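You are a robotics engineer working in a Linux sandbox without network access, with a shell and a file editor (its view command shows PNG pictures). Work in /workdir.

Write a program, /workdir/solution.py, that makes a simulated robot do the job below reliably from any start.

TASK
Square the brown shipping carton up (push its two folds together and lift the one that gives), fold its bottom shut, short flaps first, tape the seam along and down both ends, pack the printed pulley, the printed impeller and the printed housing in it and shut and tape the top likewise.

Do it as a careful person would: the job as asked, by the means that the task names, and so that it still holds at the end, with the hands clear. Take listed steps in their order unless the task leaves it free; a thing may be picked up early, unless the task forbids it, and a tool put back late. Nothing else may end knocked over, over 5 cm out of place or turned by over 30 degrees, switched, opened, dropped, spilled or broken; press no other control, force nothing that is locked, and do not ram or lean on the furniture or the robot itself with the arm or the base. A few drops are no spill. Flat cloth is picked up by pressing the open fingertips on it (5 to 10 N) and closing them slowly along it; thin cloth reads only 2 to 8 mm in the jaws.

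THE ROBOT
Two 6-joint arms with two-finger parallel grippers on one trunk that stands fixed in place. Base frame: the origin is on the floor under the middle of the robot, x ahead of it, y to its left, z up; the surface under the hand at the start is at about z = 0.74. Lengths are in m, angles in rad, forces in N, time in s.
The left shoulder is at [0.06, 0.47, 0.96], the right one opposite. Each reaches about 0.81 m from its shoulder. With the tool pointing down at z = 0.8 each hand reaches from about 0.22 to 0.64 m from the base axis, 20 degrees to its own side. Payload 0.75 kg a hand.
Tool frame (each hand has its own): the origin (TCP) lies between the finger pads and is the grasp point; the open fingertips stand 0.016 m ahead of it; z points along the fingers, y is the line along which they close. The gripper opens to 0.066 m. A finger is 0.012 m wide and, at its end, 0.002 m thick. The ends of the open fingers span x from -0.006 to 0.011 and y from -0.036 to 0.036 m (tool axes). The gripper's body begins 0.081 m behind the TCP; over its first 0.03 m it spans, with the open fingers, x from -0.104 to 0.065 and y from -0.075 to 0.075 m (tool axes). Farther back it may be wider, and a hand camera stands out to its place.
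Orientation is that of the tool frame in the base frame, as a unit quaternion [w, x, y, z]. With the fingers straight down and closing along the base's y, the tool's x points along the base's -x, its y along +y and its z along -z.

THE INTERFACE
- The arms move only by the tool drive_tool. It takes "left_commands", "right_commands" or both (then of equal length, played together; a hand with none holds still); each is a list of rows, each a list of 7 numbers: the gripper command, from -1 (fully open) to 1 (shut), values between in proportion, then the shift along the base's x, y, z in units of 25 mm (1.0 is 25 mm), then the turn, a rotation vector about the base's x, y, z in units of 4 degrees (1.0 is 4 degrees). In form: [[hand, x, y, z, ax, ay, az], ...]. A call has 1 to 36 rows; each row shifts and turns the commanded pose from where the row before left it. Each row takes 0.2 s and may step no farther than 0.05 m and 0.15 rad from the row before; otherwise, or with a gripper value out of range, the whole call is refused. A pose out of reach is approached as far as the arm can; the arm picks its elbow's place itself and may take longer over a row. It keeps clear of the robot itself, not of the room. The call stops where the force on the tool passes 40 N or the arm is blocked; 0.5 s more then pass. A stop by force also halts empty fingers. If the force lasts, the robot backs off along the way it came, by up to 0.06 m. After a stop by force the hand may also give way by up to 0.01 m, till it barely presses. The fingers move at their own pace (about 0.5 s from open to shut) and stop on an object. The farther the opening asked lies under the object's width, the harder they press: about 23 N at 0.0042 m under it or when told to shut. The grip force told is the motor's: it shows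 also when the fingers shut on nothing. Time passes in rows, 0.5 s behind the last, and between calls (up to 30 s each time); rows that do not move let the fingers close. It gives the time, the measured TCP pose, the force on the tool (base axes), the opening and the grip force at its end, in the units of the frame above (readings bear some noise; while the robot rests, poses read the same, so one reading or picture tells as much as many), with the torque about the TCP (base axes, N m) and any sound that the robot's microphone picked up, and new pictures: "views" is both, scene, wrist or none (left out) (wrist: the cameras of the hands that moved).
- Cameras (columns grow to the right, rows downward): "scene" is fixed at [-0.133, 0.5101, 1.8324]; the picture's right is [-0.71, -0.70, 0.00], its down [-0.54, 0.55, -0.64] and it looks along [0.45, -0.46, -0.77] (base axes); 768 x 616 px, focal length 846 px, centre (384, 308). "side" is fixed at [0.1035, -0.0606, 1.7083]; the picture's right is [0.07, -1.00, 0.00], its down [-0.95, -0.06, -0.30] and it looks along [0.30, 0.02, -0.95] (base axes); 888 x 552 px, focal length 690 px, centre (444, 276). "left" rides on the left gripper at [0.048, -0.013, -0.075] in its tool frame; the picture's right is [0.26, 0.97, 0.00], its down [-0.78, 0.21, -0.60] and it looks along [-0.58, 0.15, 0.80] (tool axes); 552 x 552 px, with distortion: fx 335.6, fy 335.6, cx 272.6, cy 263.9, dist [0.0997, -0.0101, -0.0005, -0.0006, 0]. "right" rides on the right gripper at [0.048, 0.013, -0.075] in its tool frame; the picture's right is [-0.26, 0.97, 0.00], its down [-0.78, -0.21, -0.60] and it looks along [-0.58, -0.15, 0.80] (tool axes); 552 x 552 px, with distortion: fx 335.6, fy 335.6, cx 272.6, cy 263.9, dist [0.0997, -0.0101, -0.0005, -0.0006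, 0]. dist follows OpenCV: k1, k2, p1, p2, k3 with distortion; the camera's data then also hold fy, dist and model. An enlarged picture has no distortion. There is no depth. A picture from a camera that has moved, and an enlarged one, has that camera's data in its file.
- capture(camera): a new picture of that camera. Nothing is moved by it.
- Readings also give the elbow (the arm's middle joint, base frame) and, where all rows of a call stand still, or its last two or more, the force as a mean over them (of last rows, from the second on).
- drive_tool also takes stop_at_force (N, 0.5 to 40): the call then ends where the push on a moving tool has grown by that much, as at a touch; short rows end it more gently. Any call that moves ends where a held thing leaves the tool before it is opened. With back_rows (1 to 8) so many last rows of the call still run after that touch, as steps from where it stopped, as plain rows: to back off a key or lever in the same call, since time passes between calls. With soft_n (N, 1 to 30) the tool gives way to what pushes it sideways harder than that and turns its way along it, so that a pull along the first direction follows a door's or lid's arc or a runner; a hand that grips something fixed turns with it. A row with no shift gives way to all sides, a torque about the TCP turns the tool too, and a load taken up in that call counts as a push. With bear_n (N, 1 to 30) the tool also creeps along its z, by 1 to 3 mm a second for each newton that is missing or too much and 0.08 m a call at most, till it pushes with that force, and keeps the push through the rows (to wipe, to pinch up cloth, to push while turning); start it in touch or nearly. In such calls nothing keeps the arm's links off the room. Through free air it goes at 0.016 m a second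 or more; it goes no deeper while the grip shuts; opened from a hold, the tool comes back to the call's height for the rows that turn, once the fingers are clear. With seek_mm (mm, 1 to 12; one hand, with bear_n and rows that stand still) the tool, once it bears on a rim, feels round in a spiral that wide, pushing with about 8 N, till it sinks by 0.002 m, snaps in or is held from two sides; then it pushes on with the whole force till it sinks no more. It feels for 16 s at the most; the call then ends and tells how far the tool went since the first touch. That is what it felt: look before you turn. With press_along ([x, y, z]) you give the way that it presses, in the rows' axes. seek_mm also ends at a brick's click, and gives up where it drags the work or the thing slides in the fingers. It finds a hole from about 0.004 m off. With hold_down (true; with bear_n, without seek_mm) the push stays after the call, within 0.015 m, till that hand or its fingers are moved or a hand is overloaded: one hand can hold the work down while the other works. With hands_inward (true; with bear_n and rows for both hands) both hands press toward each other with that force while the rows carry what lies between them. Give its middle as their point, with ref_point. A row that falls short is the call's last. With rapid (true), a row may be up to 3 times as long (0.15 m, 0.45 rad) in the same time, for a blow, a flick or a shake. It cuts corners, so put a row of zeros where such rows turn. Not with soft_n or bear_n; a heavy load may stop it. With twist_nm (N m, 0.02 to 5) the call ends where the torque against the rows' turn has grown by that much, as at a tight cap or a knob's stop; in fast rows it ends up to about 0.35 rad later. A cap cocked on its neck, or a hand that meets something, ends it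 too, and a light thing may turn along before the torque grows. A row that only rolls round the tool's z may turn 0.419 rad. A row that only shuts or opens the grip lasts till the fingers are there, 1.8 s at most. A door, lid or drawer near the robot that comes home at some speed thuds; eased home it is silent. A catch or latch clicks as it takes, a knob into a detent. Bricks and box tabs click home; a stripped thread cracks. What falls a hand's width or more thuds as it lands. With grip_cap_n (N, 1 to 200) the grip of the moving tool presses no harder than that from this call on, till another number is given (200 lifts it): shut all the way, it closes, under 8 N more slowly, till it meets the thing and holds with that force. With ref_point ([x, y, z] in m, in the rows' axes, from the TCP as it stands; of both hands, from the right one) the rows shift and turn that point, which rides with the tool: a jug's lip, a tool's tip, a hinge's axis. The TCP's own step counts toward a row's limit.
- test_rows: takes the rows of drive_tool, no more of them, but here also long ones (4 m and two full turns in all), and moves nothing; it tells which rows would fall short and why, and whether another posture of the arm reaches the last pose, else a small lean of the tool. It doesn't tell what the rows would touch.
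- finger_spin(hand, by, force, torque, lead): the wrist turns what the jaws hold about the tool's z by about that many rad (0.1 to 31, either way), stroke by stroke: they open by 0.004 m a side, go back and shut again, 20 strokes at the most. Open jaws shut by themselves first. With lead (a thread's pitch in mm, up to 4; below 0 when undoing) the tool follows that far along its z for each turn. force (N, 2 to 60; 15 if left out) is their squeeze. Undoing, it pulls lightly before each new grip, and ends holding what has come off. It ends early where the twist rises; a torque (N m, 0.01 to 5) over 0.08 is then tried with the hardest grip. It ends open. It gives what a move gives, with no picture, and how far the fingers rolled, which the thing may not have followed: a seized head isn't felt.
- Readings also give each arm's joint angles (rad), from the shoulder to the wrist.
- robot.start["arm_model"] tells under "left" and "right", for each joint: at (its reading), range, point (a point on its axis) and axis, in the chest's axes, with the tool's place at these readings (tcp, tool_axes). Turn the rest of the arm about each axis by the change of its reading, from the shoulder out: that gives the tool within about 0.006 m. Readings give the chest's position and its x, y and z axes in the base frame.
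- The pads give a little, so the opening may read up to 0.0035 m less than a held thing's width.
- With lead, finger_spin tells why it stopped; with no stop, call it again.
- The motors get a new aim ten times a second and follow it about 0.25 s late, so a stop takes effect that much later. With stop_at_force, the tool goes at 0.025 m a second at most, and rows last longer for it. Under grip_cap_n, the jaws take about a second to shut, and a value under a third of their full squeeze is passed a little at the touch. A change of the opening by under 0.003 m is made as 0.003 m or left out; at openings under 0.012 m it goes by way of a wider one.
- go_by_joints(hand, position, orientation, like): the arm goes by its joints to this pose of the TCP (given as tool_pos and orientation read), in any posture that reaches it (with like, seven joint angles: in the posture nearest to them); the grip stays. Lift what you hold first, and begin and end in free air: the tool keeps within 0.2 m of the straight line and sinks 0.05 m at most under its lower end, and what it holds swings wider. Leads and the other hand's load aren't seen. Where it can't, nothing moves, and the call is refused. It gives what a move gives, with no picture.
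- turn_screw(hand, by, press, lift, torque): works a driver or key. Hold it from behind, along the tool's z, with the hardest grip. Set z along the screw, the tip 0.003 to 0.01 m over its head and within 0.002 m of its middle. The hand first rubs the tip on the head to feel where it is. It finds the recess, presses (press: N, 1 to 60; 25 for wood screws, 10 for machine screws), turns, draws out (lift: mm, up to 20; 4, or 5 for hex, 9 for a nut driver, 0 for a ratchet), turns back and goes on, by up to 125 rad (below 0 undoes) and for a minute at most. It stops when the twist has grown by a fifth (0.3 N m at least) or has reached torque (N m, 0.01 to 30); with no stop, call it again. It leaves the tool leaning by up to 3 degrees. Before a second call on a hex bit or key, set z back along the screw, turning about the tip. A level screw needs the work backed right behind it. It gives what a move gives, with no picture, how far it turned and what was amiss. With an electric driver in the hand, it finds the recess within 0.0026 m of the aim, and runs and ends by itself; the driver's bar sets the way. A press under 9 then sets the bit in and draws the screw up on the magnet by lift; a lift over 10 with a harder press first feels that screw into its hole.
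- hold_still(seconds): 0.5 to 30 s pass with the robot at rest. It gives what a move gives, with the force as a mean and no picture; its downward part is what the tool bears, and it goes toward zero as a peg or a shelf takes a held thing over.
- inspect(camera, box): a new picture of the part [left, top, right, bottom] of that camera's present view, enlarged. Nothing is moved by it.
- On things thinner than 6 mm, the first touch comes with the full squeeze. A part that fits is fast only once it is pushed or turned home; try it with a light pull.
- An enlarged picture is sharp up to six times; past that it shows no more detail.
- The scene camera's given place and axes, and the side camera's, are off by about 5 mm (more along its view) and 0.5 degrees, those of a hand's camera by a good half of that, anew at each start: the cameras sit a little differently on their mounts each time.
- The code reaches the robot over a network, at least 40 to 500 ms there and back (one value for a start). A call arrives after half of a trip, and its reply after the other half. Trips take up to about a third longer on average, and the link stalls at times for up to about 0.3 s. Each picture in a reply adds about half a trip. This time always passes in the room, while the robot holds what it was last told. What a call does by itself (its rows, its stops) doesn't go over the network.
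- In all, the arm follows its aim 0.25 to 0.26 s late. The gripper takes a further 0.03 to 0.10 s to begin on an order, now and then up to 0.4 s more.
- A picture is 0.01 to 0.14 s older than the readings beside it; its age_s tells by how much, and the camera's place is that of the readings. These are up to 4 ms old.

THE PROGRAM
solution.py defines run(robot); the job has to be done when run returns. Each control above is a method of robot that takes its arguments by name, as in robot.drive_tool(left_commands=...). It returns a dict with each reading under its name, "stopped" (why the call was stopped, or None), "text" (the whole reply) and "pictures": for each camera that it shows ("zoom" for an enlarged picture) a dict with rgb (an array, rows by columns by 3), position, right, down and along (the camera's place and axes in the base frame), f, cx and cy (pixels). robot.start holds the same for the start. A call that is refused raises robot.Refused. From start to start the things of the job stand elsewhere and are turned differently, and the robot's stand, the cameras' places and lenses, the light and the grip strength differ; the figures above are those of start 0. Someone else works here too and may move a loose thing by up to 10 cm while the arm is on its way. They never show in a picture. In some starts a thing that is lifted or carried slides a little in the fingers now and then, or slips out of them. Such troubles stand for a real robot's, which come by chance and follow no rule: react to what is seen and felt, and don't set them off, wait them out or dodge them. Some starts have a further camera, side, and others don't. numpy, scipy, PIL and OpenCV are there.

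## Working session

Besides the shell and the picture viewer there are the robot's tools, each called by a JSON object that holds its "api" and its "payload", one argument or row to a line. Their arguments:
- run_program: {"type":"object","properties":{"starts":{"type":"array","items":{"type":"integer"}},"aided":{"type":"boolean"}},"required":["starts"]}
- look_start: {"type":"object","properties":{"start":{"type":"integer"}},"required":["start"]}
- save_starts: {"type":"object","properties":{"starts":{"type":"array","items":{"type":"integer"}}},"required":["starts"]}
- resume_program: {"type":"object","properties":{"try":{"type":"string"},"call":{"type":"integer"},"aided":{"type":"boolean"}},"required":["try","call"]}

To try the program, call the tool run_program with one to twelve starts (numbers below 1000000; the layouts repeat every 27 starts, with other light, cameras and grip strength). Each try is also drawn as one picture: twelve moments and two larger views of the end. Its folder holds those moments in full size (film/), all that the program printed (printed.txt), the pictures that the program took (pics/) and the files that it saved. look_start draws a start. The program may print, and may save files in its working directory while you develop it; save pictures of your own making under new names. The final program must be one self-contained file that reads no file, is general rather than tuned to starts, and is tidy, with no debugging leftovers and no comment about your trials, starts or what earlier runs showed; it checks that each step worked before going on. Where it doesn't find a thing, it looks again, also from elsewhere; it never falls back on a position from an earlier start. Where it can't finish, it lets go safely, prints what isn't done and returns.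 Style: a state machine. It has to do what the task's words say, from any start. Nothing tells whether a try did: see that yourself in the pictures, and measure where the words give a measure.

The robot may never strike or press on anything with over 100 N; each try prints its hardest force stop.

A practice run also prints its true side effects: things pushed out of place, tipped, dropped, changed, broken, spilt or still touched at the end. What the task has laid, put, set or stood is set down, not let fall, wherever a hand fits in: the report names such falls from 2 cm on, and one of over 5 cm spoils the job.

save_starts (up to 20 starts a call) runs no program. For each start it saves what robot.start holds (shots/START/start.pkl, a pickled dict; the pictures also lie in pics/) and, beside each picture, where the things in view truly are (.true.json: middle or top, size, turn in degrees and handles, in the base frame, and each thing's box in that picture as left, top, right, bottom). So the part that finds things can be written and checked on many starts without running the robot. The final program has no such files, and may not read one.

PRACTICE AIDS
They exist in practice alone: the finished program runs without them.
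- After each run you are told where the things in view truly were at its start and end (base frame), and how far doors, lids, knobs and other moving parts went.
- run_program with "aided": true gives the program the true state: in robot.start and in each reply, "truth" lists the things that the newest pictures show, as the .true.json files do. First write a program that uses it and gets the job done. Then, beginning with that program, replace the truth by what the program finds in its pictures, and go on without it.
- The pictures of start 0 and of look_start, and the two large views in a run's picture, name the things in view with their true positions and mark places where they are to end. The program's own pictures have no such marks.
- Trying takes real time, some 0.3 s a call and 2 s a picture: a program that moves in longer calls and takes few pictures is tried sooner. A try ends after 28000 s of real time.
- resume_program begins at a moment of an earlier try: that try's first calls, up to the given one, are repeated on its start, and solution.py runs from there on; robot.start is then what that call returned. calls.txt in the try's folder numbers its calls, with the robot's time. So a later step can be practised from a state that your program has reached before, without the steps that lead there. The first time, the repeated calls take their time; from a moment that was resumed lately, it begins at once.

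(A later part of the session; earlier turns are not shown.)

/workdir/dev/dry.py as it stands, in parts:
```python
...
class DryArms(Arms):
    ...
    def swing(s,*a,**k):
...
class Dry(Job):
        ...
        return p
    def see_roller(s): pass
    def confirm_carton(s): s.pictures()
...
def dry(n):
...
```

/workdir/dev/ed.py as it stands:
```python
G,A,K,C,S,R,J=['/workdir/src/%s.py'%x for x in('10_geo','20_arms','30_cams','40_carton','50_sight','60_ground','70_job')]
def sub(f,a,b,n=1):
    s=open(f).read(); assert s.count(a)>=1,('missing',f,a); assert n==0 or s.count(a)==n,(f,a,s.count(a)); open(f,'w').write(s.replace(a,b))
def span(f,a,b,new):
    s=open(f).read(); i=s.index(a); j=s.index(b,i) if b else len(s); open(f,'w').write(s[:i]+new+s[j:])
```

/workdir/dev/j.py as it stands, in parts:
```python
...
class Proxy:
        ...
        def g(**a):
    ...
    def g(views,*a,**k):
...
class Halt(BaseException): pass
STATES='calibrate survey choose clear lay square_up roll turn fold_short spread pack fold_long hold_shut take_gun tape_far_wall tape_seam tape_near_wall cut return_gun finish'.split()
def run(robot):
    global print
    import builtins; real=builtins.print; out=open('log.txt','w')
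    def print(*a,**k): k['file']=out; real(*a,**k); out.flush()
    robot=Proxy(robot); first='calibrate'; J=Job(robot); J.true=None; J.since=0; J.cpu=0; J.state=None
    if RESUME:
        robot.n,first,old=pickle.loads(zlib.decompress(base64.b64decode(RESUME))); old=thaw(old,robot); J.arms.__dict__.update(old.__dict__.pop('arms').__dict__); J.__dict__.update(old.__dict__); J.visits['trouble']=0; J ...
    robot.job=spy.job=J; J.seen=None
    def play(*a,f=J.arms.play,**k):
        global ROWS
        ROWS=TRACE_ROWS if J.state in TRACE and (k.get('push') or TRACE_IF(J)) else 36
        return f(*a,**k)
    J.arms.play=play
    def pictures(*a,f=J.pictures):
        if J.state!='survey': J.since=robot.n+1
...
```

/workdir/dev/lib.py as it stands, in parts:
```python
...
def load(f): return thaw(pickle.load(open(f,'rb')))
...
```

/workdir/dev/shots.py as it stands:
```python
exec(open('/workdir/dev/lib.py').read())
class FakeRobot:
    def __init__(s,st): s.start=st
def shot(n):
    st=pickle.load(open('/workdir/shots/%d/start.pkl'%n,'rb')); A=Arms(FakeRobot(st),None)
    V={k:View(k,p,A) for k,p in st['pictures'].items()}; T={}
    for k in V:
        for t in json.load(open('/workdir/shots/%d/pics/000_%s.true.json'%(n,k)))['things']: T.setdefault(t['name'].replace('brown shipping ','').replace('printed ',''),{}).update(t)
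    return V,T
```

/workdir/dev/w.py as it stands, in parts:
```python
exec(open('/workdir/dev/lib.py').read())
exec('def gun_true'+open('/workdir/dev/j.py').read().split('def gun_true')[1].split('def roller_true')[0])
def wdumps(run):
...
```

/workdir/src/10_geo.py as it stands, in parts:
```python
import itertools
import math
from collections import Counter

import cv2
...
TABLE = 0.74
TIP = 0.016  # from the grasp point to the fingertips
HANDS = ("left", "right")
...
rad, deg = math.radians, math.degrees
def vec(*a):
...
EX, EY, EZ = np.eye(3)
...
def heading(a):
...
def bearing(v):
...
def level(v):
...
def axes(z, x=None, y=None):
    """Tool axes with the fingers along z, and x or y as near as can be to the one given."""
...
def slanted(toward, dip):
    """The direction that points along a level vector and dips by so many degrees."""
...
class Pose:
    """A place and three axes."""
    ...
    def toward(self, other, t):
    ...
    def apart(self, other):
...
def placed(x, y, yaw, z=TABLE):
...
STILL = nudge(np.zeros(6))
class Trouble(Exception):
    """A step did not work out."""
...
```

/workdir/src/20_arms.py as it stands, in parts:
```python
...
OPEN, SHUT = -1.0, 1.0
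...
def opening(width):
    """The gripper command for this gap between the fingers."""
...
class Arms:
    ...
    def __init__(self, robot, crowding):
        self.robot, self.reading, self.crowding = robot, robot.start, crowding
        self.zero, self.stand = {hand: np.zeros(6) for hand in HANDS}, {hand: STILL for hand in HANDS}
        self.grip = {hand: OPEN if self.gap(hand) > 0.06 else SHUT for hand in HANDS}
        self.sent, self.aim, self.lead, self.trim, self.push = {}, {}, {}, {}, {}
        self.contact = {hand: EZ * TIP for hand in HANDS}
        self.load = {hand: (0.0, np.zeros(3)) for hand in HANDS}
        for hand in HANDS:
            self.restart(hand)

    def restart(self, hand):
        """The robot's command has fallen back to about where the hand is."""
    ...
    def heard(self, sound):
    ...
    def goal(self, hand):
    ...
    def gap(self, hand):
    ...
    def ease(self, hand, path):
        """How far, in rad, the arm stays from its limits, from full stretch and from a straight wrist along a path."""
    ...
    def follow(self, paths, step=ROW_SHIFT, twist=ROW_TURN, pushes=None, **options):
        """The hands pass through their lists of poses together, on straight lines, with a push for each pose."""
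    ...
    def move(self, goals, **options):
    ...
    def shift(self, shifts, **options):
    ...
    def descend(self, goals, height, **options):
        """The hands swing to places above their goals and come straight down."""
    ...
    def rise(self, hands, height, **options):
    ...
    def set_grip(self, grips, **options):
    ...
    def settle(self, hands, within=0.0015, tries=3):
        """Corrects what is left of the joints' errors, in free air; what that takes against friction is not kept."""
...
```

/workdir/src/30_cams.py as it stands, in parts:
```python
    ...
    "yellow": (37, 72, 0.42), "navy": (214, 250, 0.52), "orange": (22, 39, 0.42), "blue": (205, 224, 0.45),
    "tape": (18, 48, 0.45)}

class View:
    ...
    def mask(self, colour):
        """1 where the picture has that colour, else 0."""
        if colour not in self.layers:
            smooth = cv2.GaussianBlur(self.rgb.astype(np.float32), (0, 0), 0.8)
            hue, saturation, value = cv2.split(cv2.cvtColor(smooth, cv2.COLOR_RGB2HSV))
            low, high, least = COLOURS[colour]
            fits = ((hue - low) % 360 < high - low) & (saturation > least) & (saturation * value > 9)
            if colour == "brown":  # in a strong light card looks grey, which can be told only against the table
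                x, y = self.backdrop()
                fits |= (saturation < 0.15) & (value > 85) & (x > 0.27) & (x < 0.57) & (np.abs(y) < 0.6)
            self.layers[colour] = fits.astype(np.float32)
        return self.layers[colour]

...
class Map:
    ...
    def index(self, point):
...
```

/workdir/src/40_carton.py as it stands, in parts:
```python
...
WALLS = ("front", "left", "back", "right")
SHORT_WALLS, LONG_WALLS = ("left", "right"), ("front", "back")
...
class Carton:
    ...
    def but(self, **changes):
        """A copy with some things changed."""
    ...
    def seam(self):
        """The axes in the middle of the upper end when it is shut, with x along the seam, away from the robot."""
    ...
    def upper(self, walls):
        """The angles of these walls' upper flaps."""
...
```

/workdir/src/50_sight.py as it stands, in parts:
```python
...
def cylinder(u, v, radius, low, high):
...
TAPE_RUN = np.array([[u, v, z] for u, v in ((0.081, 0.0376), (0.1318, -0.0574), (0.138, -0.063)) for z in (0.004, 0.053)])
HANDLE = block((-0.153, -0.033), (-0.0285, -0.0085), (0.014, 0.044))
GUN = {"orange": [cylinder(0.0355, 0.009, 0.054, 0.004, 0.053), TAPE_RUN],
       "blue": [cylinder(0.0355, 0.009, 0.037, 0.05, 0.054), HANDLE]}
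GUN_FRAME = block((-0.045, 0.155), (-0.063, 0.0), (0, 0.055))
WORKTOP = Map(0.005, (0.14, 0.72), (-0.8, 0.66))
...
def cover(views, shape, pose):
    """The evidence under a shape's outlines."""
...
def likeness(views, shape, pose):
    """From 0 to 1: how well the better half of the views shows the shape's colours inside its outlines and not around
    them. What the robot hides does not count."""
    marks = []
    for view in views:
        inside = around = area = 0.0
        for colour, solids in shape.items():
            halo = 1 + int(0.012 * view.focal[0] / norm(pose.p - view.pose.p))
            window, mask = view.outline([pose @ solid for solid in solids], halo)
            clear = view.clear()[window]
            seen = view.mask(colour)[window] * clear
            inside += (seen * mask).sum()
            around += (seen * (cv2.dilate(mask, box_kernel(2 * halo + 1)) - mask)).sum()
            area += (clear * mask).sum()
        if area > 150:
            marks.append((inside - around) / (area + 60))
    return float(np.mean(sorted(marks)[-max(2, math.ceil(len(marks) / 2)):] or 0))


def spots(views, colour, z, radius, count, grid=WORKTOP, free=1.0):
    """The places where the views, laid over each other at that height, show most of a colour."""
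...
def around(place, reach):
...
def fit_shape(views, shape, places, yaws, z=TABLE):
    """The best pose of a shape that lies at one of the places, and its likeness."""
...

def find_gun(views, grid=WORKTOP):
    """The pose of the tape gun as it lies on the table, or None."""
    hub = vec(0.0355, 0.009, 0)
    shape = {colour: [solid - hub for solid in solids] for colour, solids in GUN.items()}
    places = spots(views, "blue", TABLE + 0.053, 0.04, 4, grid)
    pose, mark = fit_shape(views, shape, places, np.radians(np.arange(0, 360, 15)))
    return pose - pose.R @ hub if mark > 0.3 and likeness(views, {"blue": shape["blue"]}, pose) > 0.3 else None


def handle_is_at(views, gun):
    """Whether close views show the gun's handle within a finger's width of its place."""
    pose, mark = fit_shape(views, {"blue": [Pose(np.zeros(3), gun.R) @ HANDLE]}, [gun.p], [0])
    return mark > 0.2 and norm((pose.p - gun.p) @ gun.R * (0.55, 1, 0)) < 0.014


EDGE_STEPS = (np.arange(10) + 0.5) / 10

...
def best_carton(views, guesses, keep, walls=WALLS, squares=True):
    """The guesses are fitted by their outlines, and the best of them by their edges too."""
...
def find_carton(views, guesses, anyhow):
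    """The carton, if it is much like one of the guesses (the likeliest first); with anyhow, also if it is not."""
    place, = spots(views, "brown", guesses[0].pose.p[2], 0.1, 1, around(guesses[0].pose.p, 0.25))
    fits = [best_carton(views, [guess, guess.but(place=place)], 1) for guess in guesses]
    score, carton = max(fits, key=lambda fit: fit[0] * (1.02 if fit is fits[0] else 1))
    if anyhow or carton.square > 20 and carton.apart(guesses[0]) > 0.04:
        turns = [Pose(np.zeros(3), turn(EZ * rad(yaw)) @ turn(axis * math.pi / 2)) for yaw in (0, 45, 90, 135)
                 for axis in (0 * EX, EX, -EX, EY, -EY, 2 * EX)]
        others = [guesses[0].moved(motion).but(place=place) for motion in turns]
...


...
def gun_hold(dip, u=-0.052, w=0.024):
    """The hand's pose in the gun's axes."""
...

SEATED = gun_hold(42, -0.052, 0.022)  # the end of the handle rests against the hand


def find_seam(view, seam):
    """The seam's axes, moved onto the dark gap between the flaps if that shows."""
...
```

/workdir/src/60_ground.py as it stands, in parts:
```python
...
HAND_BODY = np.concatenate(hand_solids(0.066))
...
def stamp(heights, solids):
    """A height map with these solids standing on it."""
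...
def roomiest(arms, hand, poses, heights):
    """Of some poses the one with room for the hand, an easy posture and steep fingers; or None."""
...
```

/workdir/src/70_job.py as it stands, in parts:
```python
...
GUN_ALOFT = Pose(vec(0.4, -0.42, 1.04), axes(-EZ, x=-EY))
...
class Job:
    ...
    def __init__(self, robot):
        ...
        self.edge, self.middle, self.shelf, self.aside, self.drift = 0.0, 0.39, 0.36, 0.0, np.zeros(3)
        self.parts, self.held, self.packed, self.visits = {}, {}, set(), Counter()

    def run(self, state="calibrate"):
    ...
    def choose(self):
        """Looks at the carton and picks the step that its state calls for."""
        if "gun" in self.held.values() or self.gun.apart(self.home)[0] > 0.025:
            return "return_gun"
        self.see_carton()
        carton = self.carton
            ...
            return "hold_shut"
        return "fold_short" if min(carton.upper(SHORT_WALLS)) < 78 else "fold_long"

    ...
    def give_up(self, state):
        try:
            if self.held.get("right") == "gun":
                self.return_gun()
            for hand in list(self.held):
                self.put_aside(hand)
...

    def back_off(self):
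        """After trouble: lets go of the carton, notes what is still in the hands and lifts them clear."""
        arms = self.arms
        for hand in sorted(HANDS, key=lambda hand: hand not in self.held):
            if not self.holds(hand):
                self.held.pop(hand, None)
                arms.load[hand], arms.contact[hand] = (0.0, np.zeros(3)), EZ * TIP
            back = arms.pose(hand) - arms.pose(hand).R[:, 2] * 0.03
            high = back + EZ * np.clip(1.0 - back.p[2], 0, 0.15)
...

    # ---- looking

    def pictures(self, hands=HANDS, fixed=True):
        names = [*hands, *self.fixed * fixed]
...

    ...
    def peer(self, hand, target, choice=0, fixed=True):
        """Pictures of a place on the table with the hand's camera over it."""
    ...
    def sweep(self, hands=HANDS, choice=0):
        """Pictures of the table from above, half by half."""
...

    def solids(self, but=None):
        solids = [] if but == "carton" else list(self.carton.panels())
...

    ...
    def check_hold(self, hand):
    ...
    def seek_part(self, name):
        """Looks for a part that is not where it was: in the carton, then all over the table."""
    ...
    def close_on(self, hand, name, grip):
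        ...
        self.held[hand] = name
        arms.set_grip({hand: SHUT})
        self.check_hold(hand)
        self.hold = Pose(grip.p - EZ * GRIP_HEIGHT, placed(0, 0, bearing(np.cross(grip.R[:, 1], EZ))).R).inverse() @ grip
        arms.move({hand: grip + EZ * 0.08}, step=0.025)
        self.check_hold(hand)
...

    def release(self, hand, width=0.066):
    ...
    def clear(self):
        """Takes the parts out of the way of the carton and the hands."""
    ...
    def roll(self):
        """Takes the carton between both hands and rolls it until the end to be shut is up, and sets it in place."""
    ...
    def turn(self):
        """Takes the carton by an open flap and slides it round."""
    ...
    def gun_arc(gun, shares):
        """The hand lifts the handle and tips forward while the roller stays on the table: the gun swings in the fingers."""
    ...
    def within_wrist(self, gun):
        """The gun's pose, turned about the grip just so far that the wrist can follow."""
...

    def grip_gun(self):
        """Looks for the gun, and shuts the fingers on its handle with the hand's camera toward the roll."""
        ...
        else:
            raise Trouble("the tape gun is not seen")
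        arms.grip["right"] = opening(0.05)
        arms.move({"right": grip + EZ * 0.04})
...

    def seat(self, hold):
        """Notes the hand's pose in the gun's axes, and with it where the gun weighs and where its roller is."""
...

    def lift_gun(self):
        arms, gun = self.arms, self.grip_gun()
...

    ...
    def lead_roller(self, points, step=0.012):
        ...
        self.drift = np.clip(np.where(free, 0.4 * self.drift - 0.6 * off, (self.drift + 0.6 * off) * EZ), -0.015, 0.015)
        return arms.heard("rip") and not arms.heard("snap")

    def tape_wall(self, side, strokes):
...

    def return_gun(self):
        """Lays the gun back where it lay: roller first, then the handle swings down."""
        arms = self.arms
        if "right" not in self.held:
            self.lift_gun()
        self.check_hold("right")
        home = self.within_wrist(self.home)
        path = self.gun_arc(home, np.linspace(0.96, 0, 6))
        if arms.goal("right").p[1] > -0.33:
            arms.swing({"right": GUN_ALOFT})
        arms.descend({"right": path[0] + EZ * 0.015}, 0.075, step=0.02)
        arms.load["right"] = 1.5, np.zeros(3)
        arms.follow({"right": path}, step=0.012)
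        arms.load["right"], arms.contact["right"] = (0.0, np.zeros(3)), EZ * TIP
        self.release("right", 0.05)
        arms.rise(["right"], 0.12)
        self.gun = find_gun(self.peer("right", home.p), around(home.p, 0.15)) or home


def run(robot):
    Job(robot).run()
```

View /tmp/o.png

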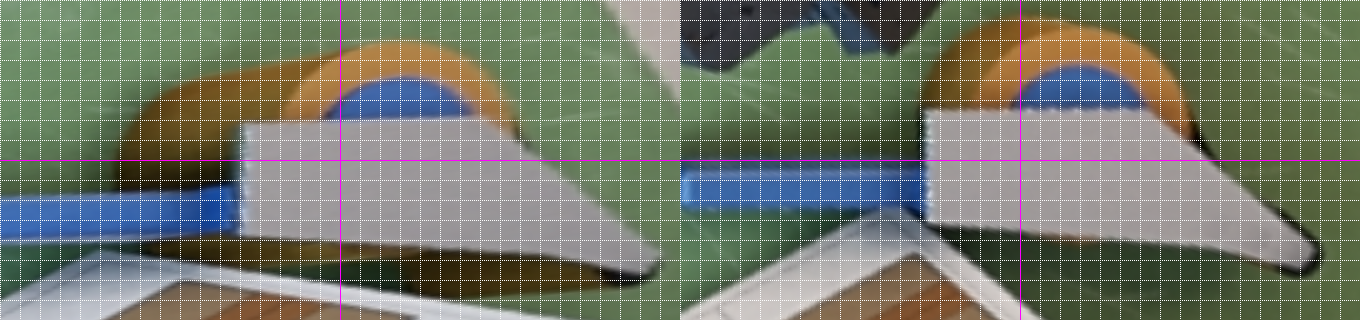

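```bash
cd /workdir; cp -r src /tmp/src_071; export OMP_NUM_THREADS=1; cat > /tmp/e1.py <<'E'
exec(open('/workdir/dev/ed.py').read())
sub(G,'import math\n','import math\nimport time\n')
# A
sub(J,'''        return arms.heard("rip") and not arms.heard("snap")
''','''        if arms.heard("rip"):
            time.sleep(0.6)  # rips that follow each other within a second are heard as one
        return arms.heard("rip") and not arms.heard("snap")
''')
# B
sub(S,'''            marks.append((inside - around) / (area + 60))
    return float(np.mean(sorted(marks)[-max(2, math.ceil(len(marks) / 2)):] or 0))
''','''            marks.append(((inside - around) / (area + 60), area))
    marks, areas = np.transpose(sorted(marks)[-max(2, math.ceil(len(marks) / 2)):] or [(0, 1)])
    return float(np.average(marks, weights=areas))
''')
# C
sub(S,'''    fits = [best_carton(views, [guess, guess.but(place=place)], 1) for guess in guesses]
''','''    folded = all(guess.rest not in WALLS and min(guess.upper(SHORT_WALLS)) >= LEVEL_ANGLE for guess in guesses)
    fits = [best_carton(views, [guess, guess.but(place=place)], 1, LONG_WALLS if folded else WALLS) for guess in guesses]
''')
sub(S,'''EDGE_STEPS = (''','''LEVEL_ANGLE = 78  # short flaps that rest beyond this are folded for good
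EDGE_STEPS = (''')
sub(J,'''SHORT_WALLS)) < 78''','''SHORT_WALLS)) < LEVEL_ANGLE''',2)
sub(J,'''        arms.set_grip({hand: SHUT})
        self.expected = carton.but(place=carton.pose.p + shift''','''        arms.set_grip({hand: SHUT})
        if arms.gap(hand) < 0.001:
            raise Trouble("the fingers have missed the flap")
        self.expected = carton.but(place=carton.pose.p + shift''')
# gun, both sides
sub(K,'''    "tape": (18, 48, 0.45)}''','''    "tape": (18, 48, 0.45), "grey": (0, 0, 1)}''')
sub(K,'''            if colour == "brown":  # in a strong''','''            if colour == "grey":
                fits = (saturation < 0.2) & (value > 50)
            if colour == "brown":  # in a strong''')
span(S,'GUN = {"orange"','GUN_FRAME =','''HUB = vec(0.0355, 0.009, 0)
ROLL = cylinder(*HUB[:2], 0.054, 0.004, 0.053)
SIDE_PLATE = np.array([[-0.044, 0.02, 0], [0.068, 0.021, 0], [0.152, -0.047, 0], [0.148, -0.058, 0], [-0.044, -0.036, 0]])
GUN = {"orange": [ROLL, TAPE_RUN], "blue": [cylinder(*HUB[:2], 0.037, 0.05, 0.054), HANDLE]}
GUN_BACK = {"orange": [ROLL], "blue": [HANDLE], "grey": [SIDE_PLATE]}
UPSIDE_DOWN = Pose(vec(0, 0, 0.058), turn(EX * math.pi))
''')
span(S,'def find_gun(','def handle_is_at','''def find_gun(views, grid=WORKTOP):
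    """The pose of the tape gun as it lies on the table, whichever side is up; or None."""
    best, least = None, 0.3
    for side, shape, middle in ((STILL, GUN, "blue"), (UPSIDE_DOWN, GUN_BACK, "orange")):
        side -= level(side @ HUB)
        shape = {colour: [side @ solid for solid in solids] for colour, solids in shape.items()}
        places = spots(views, middle, TABLE + 0.05, 0.04, 4, grid)
        pose, mark = fit_shape(views, shape, places, np.radians(np.arange(0, 360, 15)))
        print('   ',middle,pose.p,round(deg(bearing(pose.R[:,0]))),round(mark,2),round(likeness(views, {"blue": shape["blue"]}, pose),2),round(cover(views,shape,pose)))
        if mark > least and likeness(views, {"blue": shape["blue"]}, pose) > 0.3:
            best, least = pose @ side, mark
    return best


''')
E
python /tmp/e1.py; grep -n "def upper" -A6 src/40_carton.py; cat > /tmp/tg.py <<'E'
exec(open('/workdir/dev/lib.py').read())
import time
fs=sorted(glob.glob('runs/071_start215/gun_*.pkl'))[-6:]+['runs/071_start212/cfind_613.pkl']+sorted(glob.glob('runs/07[01]_start2[01][0468]/gun_*.pkl'))[::3]
for f in fs:
    d=load(f); t=time.time(); print(f,[v.name for v in d['views']]); g=find_gun(d['views'],*(d['args'] if 'gun_' in f else ())); print('  ->',g and (g.p,round(deg(bearing(g.R[:,0]))),g.R[2,2].round()),'%.1fs'%(time.time()-t))
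E
python /tmp/tg.py
```

```text
67:    def upper(self, walls):
68-        """The angles of these walls' upper flaps."""
69-        return [self.flaps[wall, self.rest] for wall in walls]
70-
71-    def panels(self):
72-        """The corners of the walls and flaps: for each wall the wall itself, its top flap and its bottom flap."""
73-        quads = []
runs/071_start215/gun_695.pkl ['right', 'scene', 'side']
    blue [0.687 0.612 0.74 ] 75 0.22 0.36 753
    orange [ 0.797 -0.249  0.74 ] 45 0.17 0.2 5082
  -> None 2.7s
runs/071_start215/gun_705.pkl ['right', 'right', 'right', 'right', 'scene', 'side']
    blue [ 0.682 -0.442  0.74 ] -75 0.31 0.38 3081
    orange [ 0.428 -0.077  0.74 ] -30 0.33 0.0 21749
  -> (array([ 0.664, -0.41 ,  0.74 ]), -75, np.float64(1.0)) 5.7s
runs/071_start215/gun_733.pkl ['right', 'scene', 'side']
    blue [ 0.681 -0.444  0.74 ] 142 0.23 0.12 -77
    orange [ 0.677 -0.441  0.74 ] -55 0.56 0.67 10973
  -> (array([ 0.664, -0.407,  0.798]), -55, np.float64(-1.0)) 4.0s
runs/071_start215/gun_737.pkl ['right', 'scene', 'side']
    blue [ 0.681 -0.444  0.74 ] 142 0.24 0.12 34
    orange [ 0.679 -0.442  0.74 ] -55 0.53 0.68 9863
  -> (array([ 0.666, -0.408,  0.798]), -55, np.float64(-1.0)) 3.9s
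runs/071_start215/gun_741.pkl ['right', 'scene', 'side']
    blue [0.687 0.612 0.74 ] 75 0.22 0.35 752
    orange [ 0.116 -0.472  0.74 ] -100 0.21 0.0 4692
  -> None 2.9s
runs/071_start215/gun_751.pkl ['right', 'right', 'right', 'right', 'scene', 'side']
    blue [ 0.682 -0.442  0.74 ] -75 0.31 0.39 3110
    orange [ 0.443 -0.083  0.74 ] -21 0.32 0.0 21377
  -> (array([ 0.664, -0.41 ,  0.74 ]), -75, np.float64(1.0)) 7.2s
runs/071_start212/cfind_613.pkl ['left', 'right', 'scene', 'side']
    blue [0.624 0.501 0.74 ] -90 0.12 0.37 445
    orange [ 0.347 -0.016  0.74 ] 5 0.24 0.0 10990
  -> None 4.9s
runs/070_start200/gun_031.pkl ['scene', 'side', 'left', 'left', 'left', 'right', 'right', 'right', 'left', 'right', 'scene', 'side']
    blue [ 0.544 -0.476  0.74 ] 0 0.65 0.84 38620
    orange [ 0.548 -0.485  0.74 ] 17 0.33 0.53 11391
  -> (array([ 0.508, -0.485,  0.74 ]), 0, np.float64(1.0)) 11.5s
runs/070_start200/gun_513.pkl ['right', 'scene', 'side']
    blue [ 0.55  -0.464  0.74 ] 7 0.67 0.87 19374
    orange [ 0.551 -0.465  0.74 ] 28 0.28 0.47 4506
  -> (array([ 0.516, -0.477,  0.74 ]), 7, np.float64(1.0)) 4.7s
runs/070_start208/gun_219.pkl ['right', 'scene', 'side']
    blue [ 0.456 -0.368  0.74 ] 3 0.68 0.88 21775
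    orange [ 0.03  -0.586  0.74 ] -75 0.57 0.57 670
  -> (array([ 0.421, -0.379,  0.74 ]), 3, np.float64(1.0)) 3.3s
runs/070_start208/gun_611.pkl ['right', 'scene', 'side']
    blue [ 0.47  -0.367  0.74 ] 2 0.64 0.89 21057
    orange [ 0.149 -0.223  0.74 ] 84 0.29 0.0 5867
  -> (array([ 0.435, -0.378,  0.74 ]), 2, np.float64(1.0)) 3.3s
runs/071_start210/gun_307.pkl ['right', 'scene', 'side']
    blue [ 0.549 -0.349  0.74 ] 0 0.67 0.87 20756
    orange [ 0.549 -0.349  0.74 ] 163 0.31 -0.06 3459
  -> (array([ 0.513, -0.358,  0.74 ]), 0, np.float64(1.0)) 3.3s
runs/071_start210/gun_650.pkl ['right', 'scene', 'side']
    blue [ 0.567 -0.353  0.74 ] -1 0.66 0.88 21400
    orange [ 0.567 -0.352  0.74 ] 162 0.31 -0.06 3431
  -> (array([ 0.531, -0.362,  0.74 ]), -1, np.float64(1.0)) 3.0s
runs/071_start210/gun_788.pkl ['right', 'scene', 'side']
    blue [ 0.544 -0.349  0.74 ] 0 0.66 0.86 20641
    orange [ 0.545 -0.349  0.74 ] 162 0.31 -0.06 3312
  -> (array([ 0.509, -0.358,  0.74 ]), 0, np.float64(1.0)) 3.2s
runs/071_start214/gun_312.pkl ['right', 'scene', 'side']
    blue [ 0.514 -0.55   0.74 ] 5 0.64 0.86 14355
    orange [ 0.521 -0.575  0.74 ] 15 0.2 0.65 1265
  -> (array([ 0.479, -0.562,  0.74 ]), 5, np.float64(1.0)) 3.3s
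runs/071_start216/gun_031.pkl ['scene', 'side', 'left', 'left', 'left', 'right', 'right', 'right', 'left', 'right', 'scene', 'side']
    blue [ 0.463 -0.439  0.74 ] 10 0.66 0.85 43016
    orange [ 0.464 -0.439  0.74 ] 32 0.27 0.25 10831
  -> (array([ 0.429, -0.454,  0.74 ]), 10, np.float64(1.0)) 11.9s
runs/071_start216/gun_311.pkl ['right', 'scene', 'side']
    blue [ 0.47  -0.436  0.74 ] 10 0.67 0.87 20154
    orange [ 0.472 -0.439  0.74 ] 30 0.27 0.3 3685
  -> (array([ 0.437, -0.451,  0.74 ]), 10, np.float64(1.0)) 3.1s
```

```bash
cd /workdir; export OMP_NUM_THREADS=1; cat > /tmp/e1.py <<'E'
exec(open('/workdir/dev/ed.py').read())
span(S,'def find_gun(','def handle_is_at','''def find_gun(views, grid=WORKTOP):
    """The pose of the tape gun as it lies on the table, whichever side is up; or None."""
    places, fits = spots(views, "blue", TABLE + 0.053, 0.04, 4, grid), [(0, None)]
    for side, shape in ((STILL, GUN), (UPSIDE_DOWN, GUN_BACK)):
        side -= level(side @ HUB)
        shape = {colour: [side @ solid for solid in solids] for colour, solids in shape.items()}
        pose, mark = fit_shape(views, shape, places, np.radians(np.arange(0, 360, 15)))
        print('   ',pose.p,round(deg(bearing(pose.R[:,0]))),round(mark,2),round(likeness(views, {"blue": shape["blue"]}, pose),2),round(cover(views,shape,pose)))
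        if min(mark, likeness(views, {"blue": shape["blue"]}, pose)) > 0.35:
            fits.append((cover(views, shape, pose), pose @ side))
        if mark > 0.6 and fits[-1][1]:
            break
    return max(fits, key=lambda fit: fit[0])[1]


''')
E
python /tmp/e1.py;  cat > /tmp/tg.py <<'E'
exec(open('/workdir/dev/lib.py').read())
import time
fs=sorted(glob.glob('runs/071_start215/gun_*.pkl'))[-8:]+['runs/071_start212/cfind_613.pkl']
for f in fs:
    d=load(f); t=time.time(); print(f,[v.name for v in d['views']]); g=find_gun(d['views'],*(d['args'] if 'gun_' in f else (around(vec(.42,-.46),.35),))); print('  ->',g and (g.p,round(deg(bearing(g.R[:,0]))),g.R[2,2].round()),'%.1fs'%(time.time()-t))
E
python /tmp/tg.py
```

```text
runs/071_start215/gun_687.pkl ['right', 'scene', 'side']
    [ 0.681 -0.444  0.74 ] 142 0.23 0.12 -120
    [ 0.676 -0.44   0.74 ] -55 0.55 0.67 10927
  -> (array([ 0.663, -0.406,  0.798]), -55, np.float64(-1.0)) 3.1s
runs/071_start215/gun_691.pkl ['right', 'scene', 'side']
    [ 0.681 -0.441  0.74 ] -75 0.25 0.21 -387
    [ 0.677 -0.442  0.74 ] -56 0.54 0.67 9872
  -> (array([ 0.665, -0.408,  0.798]), -56, np.float64(-1.0)) 3.2s
runs/071_start215/gun_695.pkl ['right', 'scene', 'side']
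    [0.687 0.612 0.74 ] 75 0.22 0.36 753
    [0.699 0.468 0.74 ] -98 0.24 -0.07 2365
  -> None 2.3s
runs/071_start215/gun_705.pkl ['right', 'right', 'right', 'right', 'scene', 'side']
    [ 0.682 -0.442  0.74 ] -75 0.31 0.38 3081
    [ 0.677 -0.441  0.74 ] -55 0.58 0.68 12784
  -> (array([ 0.664, -0.407,  0.798]), -55, np.float64(-1.0)) 5.1s
runs/071_start215/gun_733.pkl ['right', 'scene', 'side']
    [ 0.681 -0.444  0.74 ] 142 0.23 0.12 -77
    [ 0.675 -0.441  0.74 ] -56 0.56 0.64 10910
  -> (array([ 0.663, -0.407,  0.798]), -56, np.float64(-1.0)) 3.2s
runs/071_start215/gun_737.pkl ['right', 'scene', 'side']
    [ 0.681 -0.441  0.74 ] -75 0.25 0.21 -380
    [ 0.677 -0.442  0.74 ] -56 0.54 0.67 9873
  -> (array([ 0.665, -0.408,  0.798]), -56, np.float64(-1.0)) 3.8s
runs/071_start215/gun_741.pkl ['right', 'scene', 'side']
    [0.687 0.612 0.74 ] 75 0.22 0.35 752
    [0.699 0.468 0.74 ] -98 0.24 -0.07 2365
  -> None 2.3s
runs/071_start215/gun_751.pkl ['right', 'right', 'right', 'right', 'scene', 'side']
    [ 0.682 -0.442  0.74 ] -75 0.31 0.39 3110
    [ 0.678 -0.443  0.74 ] -55 0.56 0.66 12815
  -> (array([ 0.665, -0.409,  0.798]), -55, np.float64(-1.0)) 4.9s
runs/071_start212/cfind_613.pkl ['left', 'right', 'scene', 'side']
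    [ 0.046 -0.217  0.74 ] -135 0.07 0.16 5782
    [ 0.126 -0.049  0.74 ] 62 0.3 0.12 9975
  -> None 4.1s
```

```bash
cd /workdir; export OMP_NUM_THREADS=1; cat > /tmp/e1.py <<'E'
exec(open('/workdir/dev/ed.py').read())
s=open(S).read(); i=s.index("        print('   ',pose.p"); j=s.index("\n",i); open(S,'w').write(s[:i]+s[j+1:])
sub(S,'spots(views, "blue", TABLE + 0.053, 0.04, 4, grid), [(0, None)]','spots(views, "blue", TABLE + 0.053, 0.026, 5, grid), [(0, None)]')
sub(S,'''SEATED = gun_hold(42, -0.052, 0.022)  # the end of the handle rests against the hand
''','''SEATED = gun_hold(42, -0.052, 0.022)  # the end of the handle rests against the hand
HANGING = Pose(vec(-0.12, -0.0185, 0.029), axes(EX, y=EY))  # the gun hangs by the end of its handle
HANG = 0.275  # from there to its nose
''')
sub(J,'''        self.parts, self.held, self.packed, self.visits = {}, {}, set(), Counter()
''','''        self.parts, self.held, self.packed, self.astray, self.visits = {}, {}, set(), set(), Counter()
''')
sub(J,'''        if "gun" in self.held.values() or self.gun.apart(self.home)[0] > 0.025:
            return "return_gun"
''','''        if "gun" in self.held.values():
            return "lay_gun" if self.hold is HANGING else "return_gun"
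        if self.astray:
            return "seek"
        if np.greater(self.gun.apart(self.home), (0.035, 0.4)).any():
            return "fetch_gun"
''')
sub(J,'''            if self.held.get("right") == "gun":
                self.return_gun()
''','''            if "gun" in self.held.values():
                getattr(self, self.choose())()
''')
sub(J,'''                self.held.pop(hand, None)
                arms.load[hand], arms.contact[hand] = (0.0, np.zeros(3)), EZ * TIP
''','''                self.lose(hand)
''')
sub(J,'''    # ---- looking

''','''    def lose(self, hand):
        """The hand is empty; what it had is taken to lie under it until it is seen."""
        self.arms.unload(hand)
        name, under = self.held.pop(hand, None), placed(*self.arms.pose(hand).p[:2], 0)
        if name == "gun":
            self.gun = under
        elif name:
            self.parts[name] = under, False
        self.astray |= {name} - {None}

    # ---- looking

''')
sub(A,'''        self.contact = {hand: EZ * TIP for hand in HANDS}
        self.load = {hand: (0.0, np.zeros(3)) for hand in HANDS}
        for hand in HANDS:
            self.restart(hand)
''','''        self.contact, self.load = {}, {}
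        for hand in HANDS:
            self.unload(hand)
            self.restart(hand)

    def unload(self, hand):
        """The hand bears no weight, and touches with its fingertips."""
        self.load[hand], self.contact[hand] = (0.0, np.zeros(3)), EZ * TIP
''')
sub(J,'''    def solids(self, but=None):''','''    def seek(self):
        """Looks for what has slipped from the fingers."""
        for name in sorted(self.astray):
            if name == "gun":
                self.seek_gun()
            else:
                self.seek_part(name)
            self.astray.remove(name)

    def solids(self, but=None):''')
span(J,'    def grip_gun(self):','        arms.grip["right"] = opening(0.05)','''    def seek_gun(self, first=0):
        """Looks for the gun where it was, from two sides, and then all over its half of the table."""
        for choice in range(first, first + 2):
            found = find_gun(self.peer("right", self.gun.p, choice), around(self.gun.p, 0.18 + 0.12 * (choice > first)))
            if found:
                break
        else:
            found = find_gun(self.sweep(["right"], first)) or find_gun(self.sweep(["right"], first + 3))
        if found is None:
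            raise Trouble("the tape gun is not seen")
        self.gun = found

    def grip_gun(self):
        """Looks for the gun, and shuts the fingers on its handle with the hand's camera toward the roll."""
        arms = self.arms
        for choice in range(4):
            self.seek_gun(choice)
            gun = self.within_wrist(self.gun)
            grip, = self.gun_arc(gun, [0])
            arms.descend({"right": grip + EZ * 0.07}, 0.06)
            if handle_is_at(self.pictures(["right"]), self.gun):
                break
            arms.rise(["right"], 0.06)
        else:
            raise Trouble("the tape gun keeps moving")
''')
span(J,'    def lift_gun(self):','    def see_roller','')
sub(J,'''        arms = self.arms
        left_at = self.gun
        self.lift_gun()
        if self.gun.apart(left_at)[0] > 0.02:  # someone has given it a new place
            self.home = self.gun
''','''        """Lifts the gun so that it swings into its seat, and brings it to the far end of the seam."""
        arms, left_at = self.arms, self.gun
        gun = self.grip_gun()
        if self.gun.apart(left_at)[0] > 0.02:  # someone has given it a new place
            self.home = self.gun
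        self.seat(SEATED)
        arms.follow({"right": self.gun_arc(gun, np.linspace(0.2, 1, 5))}, step=0.016, grip_cap_n=11)
        arms.shift({"right": EZ * 0.05}, step=0.02, rest=3, grip_cap_n=200)
        self.check_hold("right")
''')
span(J,'    def return_gun(self):','def run(robot)','''    def return_gun(self):
        """Lays the gun back where it lay: roller first, then the handle swings down."""
        arms, path = self.arms, self.gun_arc(self.within_wrist(self.home), np.linspace(0.96, 0, 6))
        if arms.goal("right").p[1] > -0.33:
            arms.swing({"right": GUN_ALOFT})
        arms.descend({"right": path[0] + EZ * 0.015}, 0.075, step=0.02)
        self.lower_gun(path)

    def lower_gun(self, path, **options):
        arms = self.arms
        self.check_hold("right")
        arms.load["right"] = 1.5, np.zeros(3)
        arms.follow({"right": path}, step=0.012, **options)
        arms.unload("right")
        self.release("right", 0.05)
        self.gun = self.home
        arms.rise(["right"], 0.12, grip_cap_n=200)
        self.seek_gun()

    def fetch_gun(self):
        """Takes a gun that lies amiss by the end of its handle, and lifts it until it hangs in the fingers."""
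        def path(grip):
            high = Pose(vec(0.42, np.clip(end[1], -0.6, -0.35), TABLE + HANG + 0.045), axes(-EZ, y=level(grip.R[:, 1])))
            return [grip - grip.R[:, 2] * 0.05, grip, *((grip + EZ * 0.04).toward(high, t) for t in np.linspace(0, 1, 5))]

        def choices(skew):
            grips = (Pose(end, axes(slanted(heading(rad(azimuth)), dip), y=turn(EZ * rad(skew)) @ self.gun.R[:, 1]))
                     for dip in (90, 78, 66, 54) for azimuth in range(0, 360, 30))
            return [grip for grip in grips if abs(grip.R[2, 1]) < 0.45 and (grip @ HAND_BODY)[:, 2].min() > TABLE - 0.006 and
                    arms.ease("right", path(grip)) > 0.02]

        self.seek_gun(self.visits["fetch_gun", len(self.taped)] - 1)
        arms, end = self.arms, self.gun @ HANGING.p + EZ * 0.002
        heights = stamp(self.heights("gun"), [self.gun @ ROLL, self.gun @ GUN_FRAME])
        grip = roomiest(arms, "right", next(filter(None, map(choices, (0, 10, -10, 20, -20))), []), heights)
        if grip is None:
            raise Trouble("the tape gun is out of reach")
        hover, grip, *lift = path(grip)
        arms.grip["right"] = opening(0.056)
        arms.descend({"right": hover}, 0.07)
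        arms.settle(["right"])
        arms.move({"right": grip}, step=0.012)
        self.held["right"] = "gun"
        arms.set_grip({"right": SHUT})
        self.check_hold("right")
        self.seat(HANGING)
        arms.follow({"right": lift}, step=0.02, rest=3, grip_cap_n=9)
        arms.set_grip({"right": SHUT}, grip_cap_n=200)
        return "lay_gun"

    def lay_gun(self):
        """Tips the hanging gun toward its plate, sets its nose on the table and lowers the handle."""
        def tool(lean):
            back = HANG * (1 - math.sin(rad(lean))) - np.interp(lean, [50, 84], [0.06, 0])
            R = axes(slanted(ahead, np.interp(lean, [15, 65], [52, 85])), y=self.home.R[:, 1])
            return Pose(level(self.home @ HANGING.p) + ahead * back + EZ * (TABLE + HANG * math.cos(rad(lean))), R)

        ahead = self.home.R[:, 0]
        self.arms.descend({"right": tool(15) + EZ * 0.005}, 0.04, step=0.01)
        self.lower_gun([tool(lean) for lean in np.linspace(15, 84, 12)], grip_cap_n=9)


''')
sub('/workdir/dev/j.py',"cut return_gun finish","cut return_gun seek fetch_gun lay_gun finish")
sub('/workdir/dev/j.py',"J.visits['trouble']=0;","J.visits['trouble']=0; J.__dict__.setdefault('astray',set());")
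E
python /tmp/e1.py; cat dev/dry.py; cat dev/mk.sh
```

```text
"""Dry run: no physics. Finds exceptions, reach problems and hand-body collisions with the ground."""
exec(open('/workdir/dev/shots.py').read())
import traceback
DENSE=np.concatenate([HAND_BODY,block((0,),(-.034,0,.034),(.016,-.02)),block((-.022,.022),(-.04,.04),(-.075,))])
def carton_gap(C,pts):
    Q=C.panels(); o,u,v=Q[:,0],Q[:,1]-Q[:,0],Q[:,3]-Q[:,0]; d=pts[:,None]-o
    a=np.clip((d*u).sum(-1)/(u*u).sum(-1),0,1); b=np.clip((d*v).sum(-1)/(v*v).sum(-1),0,1)
    return np.linalg.norm(d-a[...,None]*u-b[...,None]*v,axis=-1).min()
class Refused(Exception): pass
class Bot:
    Refused=Refused
    def __init__(s,st): s.start=st
class DryArms(Arms):
    t=0; worst=None; job=None
    def sync(s):
        r=s.reading=dict(s.reading); r['stopped']=None; r['heard']='rip snap'
        for h in HANDS:
            r[h+'_joint angles']=np.insert(s.aim[h]-s.zero[h],2,0).tolist()
            held=s.job.held.get(h)
            r[h+'_finger_gap']=np.mean(GAPS[held]) if held and s.grip[h]>.9 else (1-s.grip[h])/2*.066
    def anchor(s,h,q): s.aim[h]=q; s.sync(); s.t+=2
    swinging=False
    def swing(s,*a,**k):
        s.swinging=True
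        try: Arms.swing(s,*a,**k)
        finally: s.swinging=False
    def play(s,tracks,push=None,rest=0,**o):
        n=max(len(t) for t in tracks.values()); s.t+=.2*(n+rest)+.8; J=s.job
        for i in range(n):
            for h,t in tracks.items():
                q=t[min(i,len(t)-1)]; jump=np.abs(q-s.aim[h]).max(); s.aim[h]=q; P=forward(h,q)
                m=min((q-JOINT_RANGE[:,0]).min(),(JOINT_RANGE[:,1]-q).min()); pts=P@HAND_BODY
                rec=J.rec.setdefault(J.state+('2' if J.taped else ''),dict(lim=9,q5=9,jump=0,table=9,ground=9,hands=9,swing=9))
                if s.swinging and J.carton: rec['swing']=min(rec['swing'],carton_gap(J.expected or J.carton,np.concatenate([P@DENSE]+(solids_of(GUN,P@J.hold.inverse())+[P@J.hold.inverse()@ROLLER[None]] if J.held.get(h)=='gun' else []))))
                rec['lim']=min(rec['lim'],m); rec['q5']=min(rec['q5'],q[4]); rec['jump']=max(rec['jump'],jump)
                rec['table']=min(rec['table'],pts[np.abs(HAND_BODY[:,2])>.02,2].min()-TABLE)
                if J.ground is not None and P.p[2]<1.0: 
                    if J.held.get(h)=='gun': pts=np.concatenate([pts]+solids_of(GUN,P@J.hold.inverse())) if J.state not in('take_gun','return_gun') else pts
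                    rec['ground']=min(rec['ground'],clearance(J.ground.heights,pts))
            a,b=(forward(h,s.aim[h])@HAND_BODY for h in HANDS); rec['hands']=min(rec['hands'],np.linalg.norm(a[:,None]-b,axis=-1).min())
        s.sync()
EXTRA={}
class Dry(Job):
    def __init__(s,n):
        st=pickle.load(open('/workdir/shots/%d/start.pkl'%n,'rb')); Job.__init__(s,Bot(st)); s.arms=DryArms(s.robot,s.crowding); s.arms.job=s; s.V,s.T=shot(n); s.rec={}; s.trail=[]; s.state=None
    def pictures(s,hands=HANDS,fixed=True): s.arms.t+=.6*(len(hands)+2); return []
    def calibrate(s):
        for h in HANDS:
            s.arms.anchor(h,PARK); s.lookout[h]=lookouts(s.arms,h,vec(s.middle,0,.82),[s.V[k].pose.p for k in s.fixed])
        s.edge=table_edge(list(s.V.values()))
        return 'survey'
    def see_carton(s):
        s.withdraw(); s.pictures(); c=s.expected or s.carton; s.carton=c.but(yaw=np.float64(c.yaw+.01),square=np.float64(c.square),flaps={k:np.float64(v) for k,v in c.flaps.items()}); s.expected=None
    def gun_tool(s,along,up,lean,push=(0,0,0),aside=0.):
        p=Job.gun_tool(s,along,up,lean,push,aside); R=s.seam.R.T@(p@s.hold.inverse()).R; e=deg(math.atan2(R[0,0],-R[2,0]))-lean
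        if e>.5 and up<0: EXTRA[round(up*1e3)]=round(e)
        return p
    def see_roller(s): pass
    def confirm_carton(s): s.pictures()
    def is_inside(s,name):
        Job.is_inside(s,name); return True
def dry(n):
    global handle_is_at,find_gun,find_part,find_flat_carton,Ground,fit_carton,fit_hold
    J=Dry(n); T=J.T; V=list(J.V.values()); g=T.get('blue tape gun')
    gun=placed(*g['centre'][:2],rad(g['yaw'])) if g else REAL['find_gun'](V) or placed(.45,-.5,0)
    c=T['carton']; yaw=rad(c['yaw']); flat=Carton('front',(0,0),yaw+math.pi,2); flat=flat.but(place=vec(*c['centre'])-flat.panels()[0].mean(0))
    parts={k:(placed(*T[k]['centre'][:2],rad(T[k]['yaw'])),k!='housing') for k in PARTS}
    find_gun=lambda *a: J.gun or gun; handle_is_at=lambda *a: True
    find_part=lambda v,name,*a: J.parts.get(name) or parts[name]
    find_flat_carton=lambda v: flat
    def Ground(v,edge,known):
        g=REAL['Ground'](V,edge,known); x=WORKTOP.xy[...,0]; g.heights=np.where(x<STAND_EDGE,STAND_TOP,np.where((x>.6)&(WORKTOP.xy[...,1]>-.4),g.heights,TABLE)); g.depth=max(g.depth,.55); return g
    fit_carton=lambda v,c,*a:(0,c)
    fit_hold=lambda v,t:gun_hold(43)
    for name in [k for k in vars(Job) if k in 'calibrate survey choose clear lay square_up roll turn fold_short spread pack fold_long hold_shut take_gun tape_far_wall tape_seam tape_near_wall cut return_gun finish'.split()]:
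        def wrapped(f=getattr(J,name),name=name):
            J.state=name
            if name!='choose': J.trail.append(name)
            return f()
        setattr(J,name,wrapped)
    print('--',n,end=' ')
    try: J.run()
    except Exception: traceback.print_exc(file=sys.stdout)
    if J.ground: print(EXTRA and 'extra lean %s'%dict(EXTRA) or '',end=' '); EXTRA.clear()
    if J.ground: print('t=%.0f'%J.arms.t,'mid %.3f shelf %.2f edge %.2f depth %.2f'%(J.middle,J.shelf,J.edge,J.ground.depth),' '.join(t for t in J.trail[2:] if not t.startswith('tape_')).replace('square_up roll fold_short turn fold_long take_gun cut return_gun roll spread','..').replace('turn fold_short turn fold_long take_gun cut return_gun finish','..'))
    for k,r in J.rec.items():
        bad={x:round(float(y),3) for x,y in r.items() if {'lim':y<.03,'q5':y<.3,'jump':y>.45,'table':y<.003 and k!='square_up','ground':y<.012,'hands':y<.015 and k[:9]!='fold_long','swing':y<.025}[x]}
        if bad: print('  ',k,bad)
    return J
REAL={k:globals()[k] for k in('find_gun','Ground')}
if __name__=='__main__':
    for n in map(int,sys.argv[1:]): dry(n)
#!/bin/bash
# usage: dev/mk.sh [-r checkpoint.pkl] files...
cd /workdir; R=""
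if [ "$1" = "-r" ]; then R=$2; shift 2; fi
cat "$@" > solution.py
if [ -n "$R" ]; then python - "$R" >> solution.py <<'P'
import sys,zlib,base64
print("\nRESUME=%r"%base64.b64encode(zlib.compress(open(sys.argv[1],'rb').read())).decode())
P
fi
python -m py_compile solution.py
```

```bash
cd /workdir; export OMP_NUM_THREADS=1; cat > /tmp/e1.py <<'E'
exec(open('/workdir/dev/ed.py').read())
sub(J,'tool(15) + EZ * 0.005}, 0.04, step=0.01)','tool(15) + EZ * 0.015}, 0.03, step=0.01)')
sub(J,'np.interp(lean, [15, 65], [52, 85])','np.interp(lean, [25, 70], [52, 85])')
sub('/workdir/dev/dry.py',"cut return_gun finish'.split()","cut return_gun seek fetch_gun lay_gun finish'.split()")
sub('/workdir/dev/dry.py',"not in('take_gun','return_gun')","not in('take_gun','return_gun','fetch_gun','lay_gun')")
sub('/workdir/dev/dry.py',"def dry(n):","import time; time.sleep=lambda t:None\ndef dry(n):")
E
python /tmp/e1.py; cat > /tmp/df.py <<'E'
__name__='x'
exec(open('/workdir/dev/dry.py').read())
import time
J=dry(23); rng=np.random.default_rng(0); bad=0
for k in range(40):
    x,y,yaw,over=rng.uniform(.33,.67),rng.uniform(-.7,-.3),rng.uniform(-3.14,3.14),k%2
    J.home=placed(rng.uniform(.4,.58),rng.uniform(-.67,-.35),rad(rng.uniform(-8,22)))
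    J.gun=placed(x,y,yaw)@(UPSIDE_DOWN if over else STILL); J.visits.clear(); J.visits['fetch_gun',2]=1; J.rec={}; J.held={}; t=time.time()
    e=J.gun@HANGING.p
    try:
        J.fetch_gun(); J.lay_gun(); r={k:{x:round(float(y),3) for x,y in r.items() if {'lim':y<.02,'q5':y<.27,'jump':y>.45,'table':y<.003,'ground':y<.012,'hands':y<.015,'swing':y<.025}[x]} for k,r in J.rec.items()}
        if any(r.values()): print(k,e[:2],round(deg(yaw)),over,r,'%.1f'%(time.time()-t))
    except Trouble as T: print(k,e[:2],round(deg(yaw)),over,J.home.p[:2],J.state,T,'%.1f'%(time.time()-t))
E
python /tmp/df.py
```

```text
-- 23 turn: the fingers have missed the flap
turn: the fingers have missed the flap
turn: the fingers have missed the flap
turn: the fingers have missed the flap
turn: the fingers have missed the flap
turn: the fingers have missed the flap
turn: the fingers have missed the flap
turn: the fingers have missed the flap
turn: the fingers have missed the flap
Stuck at turn. Not done: taping the bottom, packing the pulley, packing the impeller, packing the housing, taping the top.
 t=519 mid 0.395 shelf 0.34 edge 0.19 depth 0.60 clear lay lay square_up roll fold_short turn turn turn turn turn turn turn turn turn
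   choose {'swing': 0.025}Traceback (most recent call last):
  File "/tmp/df.py", line 11, in <module>
    J.fetch_gun(); J.lay_gun(); r={k:{x:round(float(y),3) for x,y in r.items() if {'lim':y<.02,'q5':y<.27,'jump':y>.45,'table':y<.003,'ground':y<.012,'hands':y<.015,'swing':y<.025}[x]} for k,r in J.rec.items()}
    ~~~~~~~~~~~^^
  File "<string>", line 80, in wrapped
  File "<string>", line 966, in fetch_gun
  File "<string>", line 84, in __matmul__
ValueError: matmul: Input operand 0 does not have enough dimensions (has 0, gufunc core with signature (n?,k),(k,m?)->(n?,m?) requires 1)
```

```bash
cd /workdir; export OMP_NUM_THREADS=1; sed -i 's/\bROLL\b/TAPE_ROLL/g' src/50_sight.py src/70_job.py; sed -i 's/else (1-s.grip\[h\])\/2\*.066/else max((1-s.grip[h])\/2*.066,.002)/' dev/dry.py; python /tmp/df.py
```

```text
-- 23 tape_far_wall: the tape does not take on the end wall
tape_far_wall: the tape does not take on the end wall
tape_far_wall: the tape does not take on the end wall
tape_far_wall: the tape does not take on the end wall
tape_far_wall: the tape does not take on the end wall
tape_far_wall: the tape does not take on the end wall
tape_far_wall: the tape does not take on the end wall
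tape_far_wall: the tape does not take on the end wall
tape_far_wall: the tape does not take on the end wall
Stuck at take_gun. Not done: taping the bottom, packing the pulley, packing the impeller, packing the housing, taping the top.
 t=1590 mid 0.395 shelf 0.34 edge 0.19 depth 0.60 clear lay lay square_up roll fold_short turn fold_long take_gun return_gun hold_shut take_gun return_gun hold_shut take_gun return_gun hold_shut take_gun return_gun hold_shut take_gun return_gun hold_shut take_gun return_gun hold_shut take_gun return_gun hold_shut take_gun return_gun hold_shut take_gun return_gun hold_shut
15 [ 0.767 -0.32 ] -175 1 [ 0.555 -0.356] fetch_gun the tape gun is out of reach 0.2
17 [ 0.609 -0.209] -84 1 {'fetch_gun': {'ground': 0.002}, 'lay_gun': {}} 0.4
26 [ 0.744 -0.727] 131 0 [ 0.411 -0.548] fetch_gun the tape gun is out of reach 0.2
33 [ 0.628 -0.348] -65 1 {'fetch_gun': {'ground': 0.009}, 'lay_gun': {}} 0.3
```

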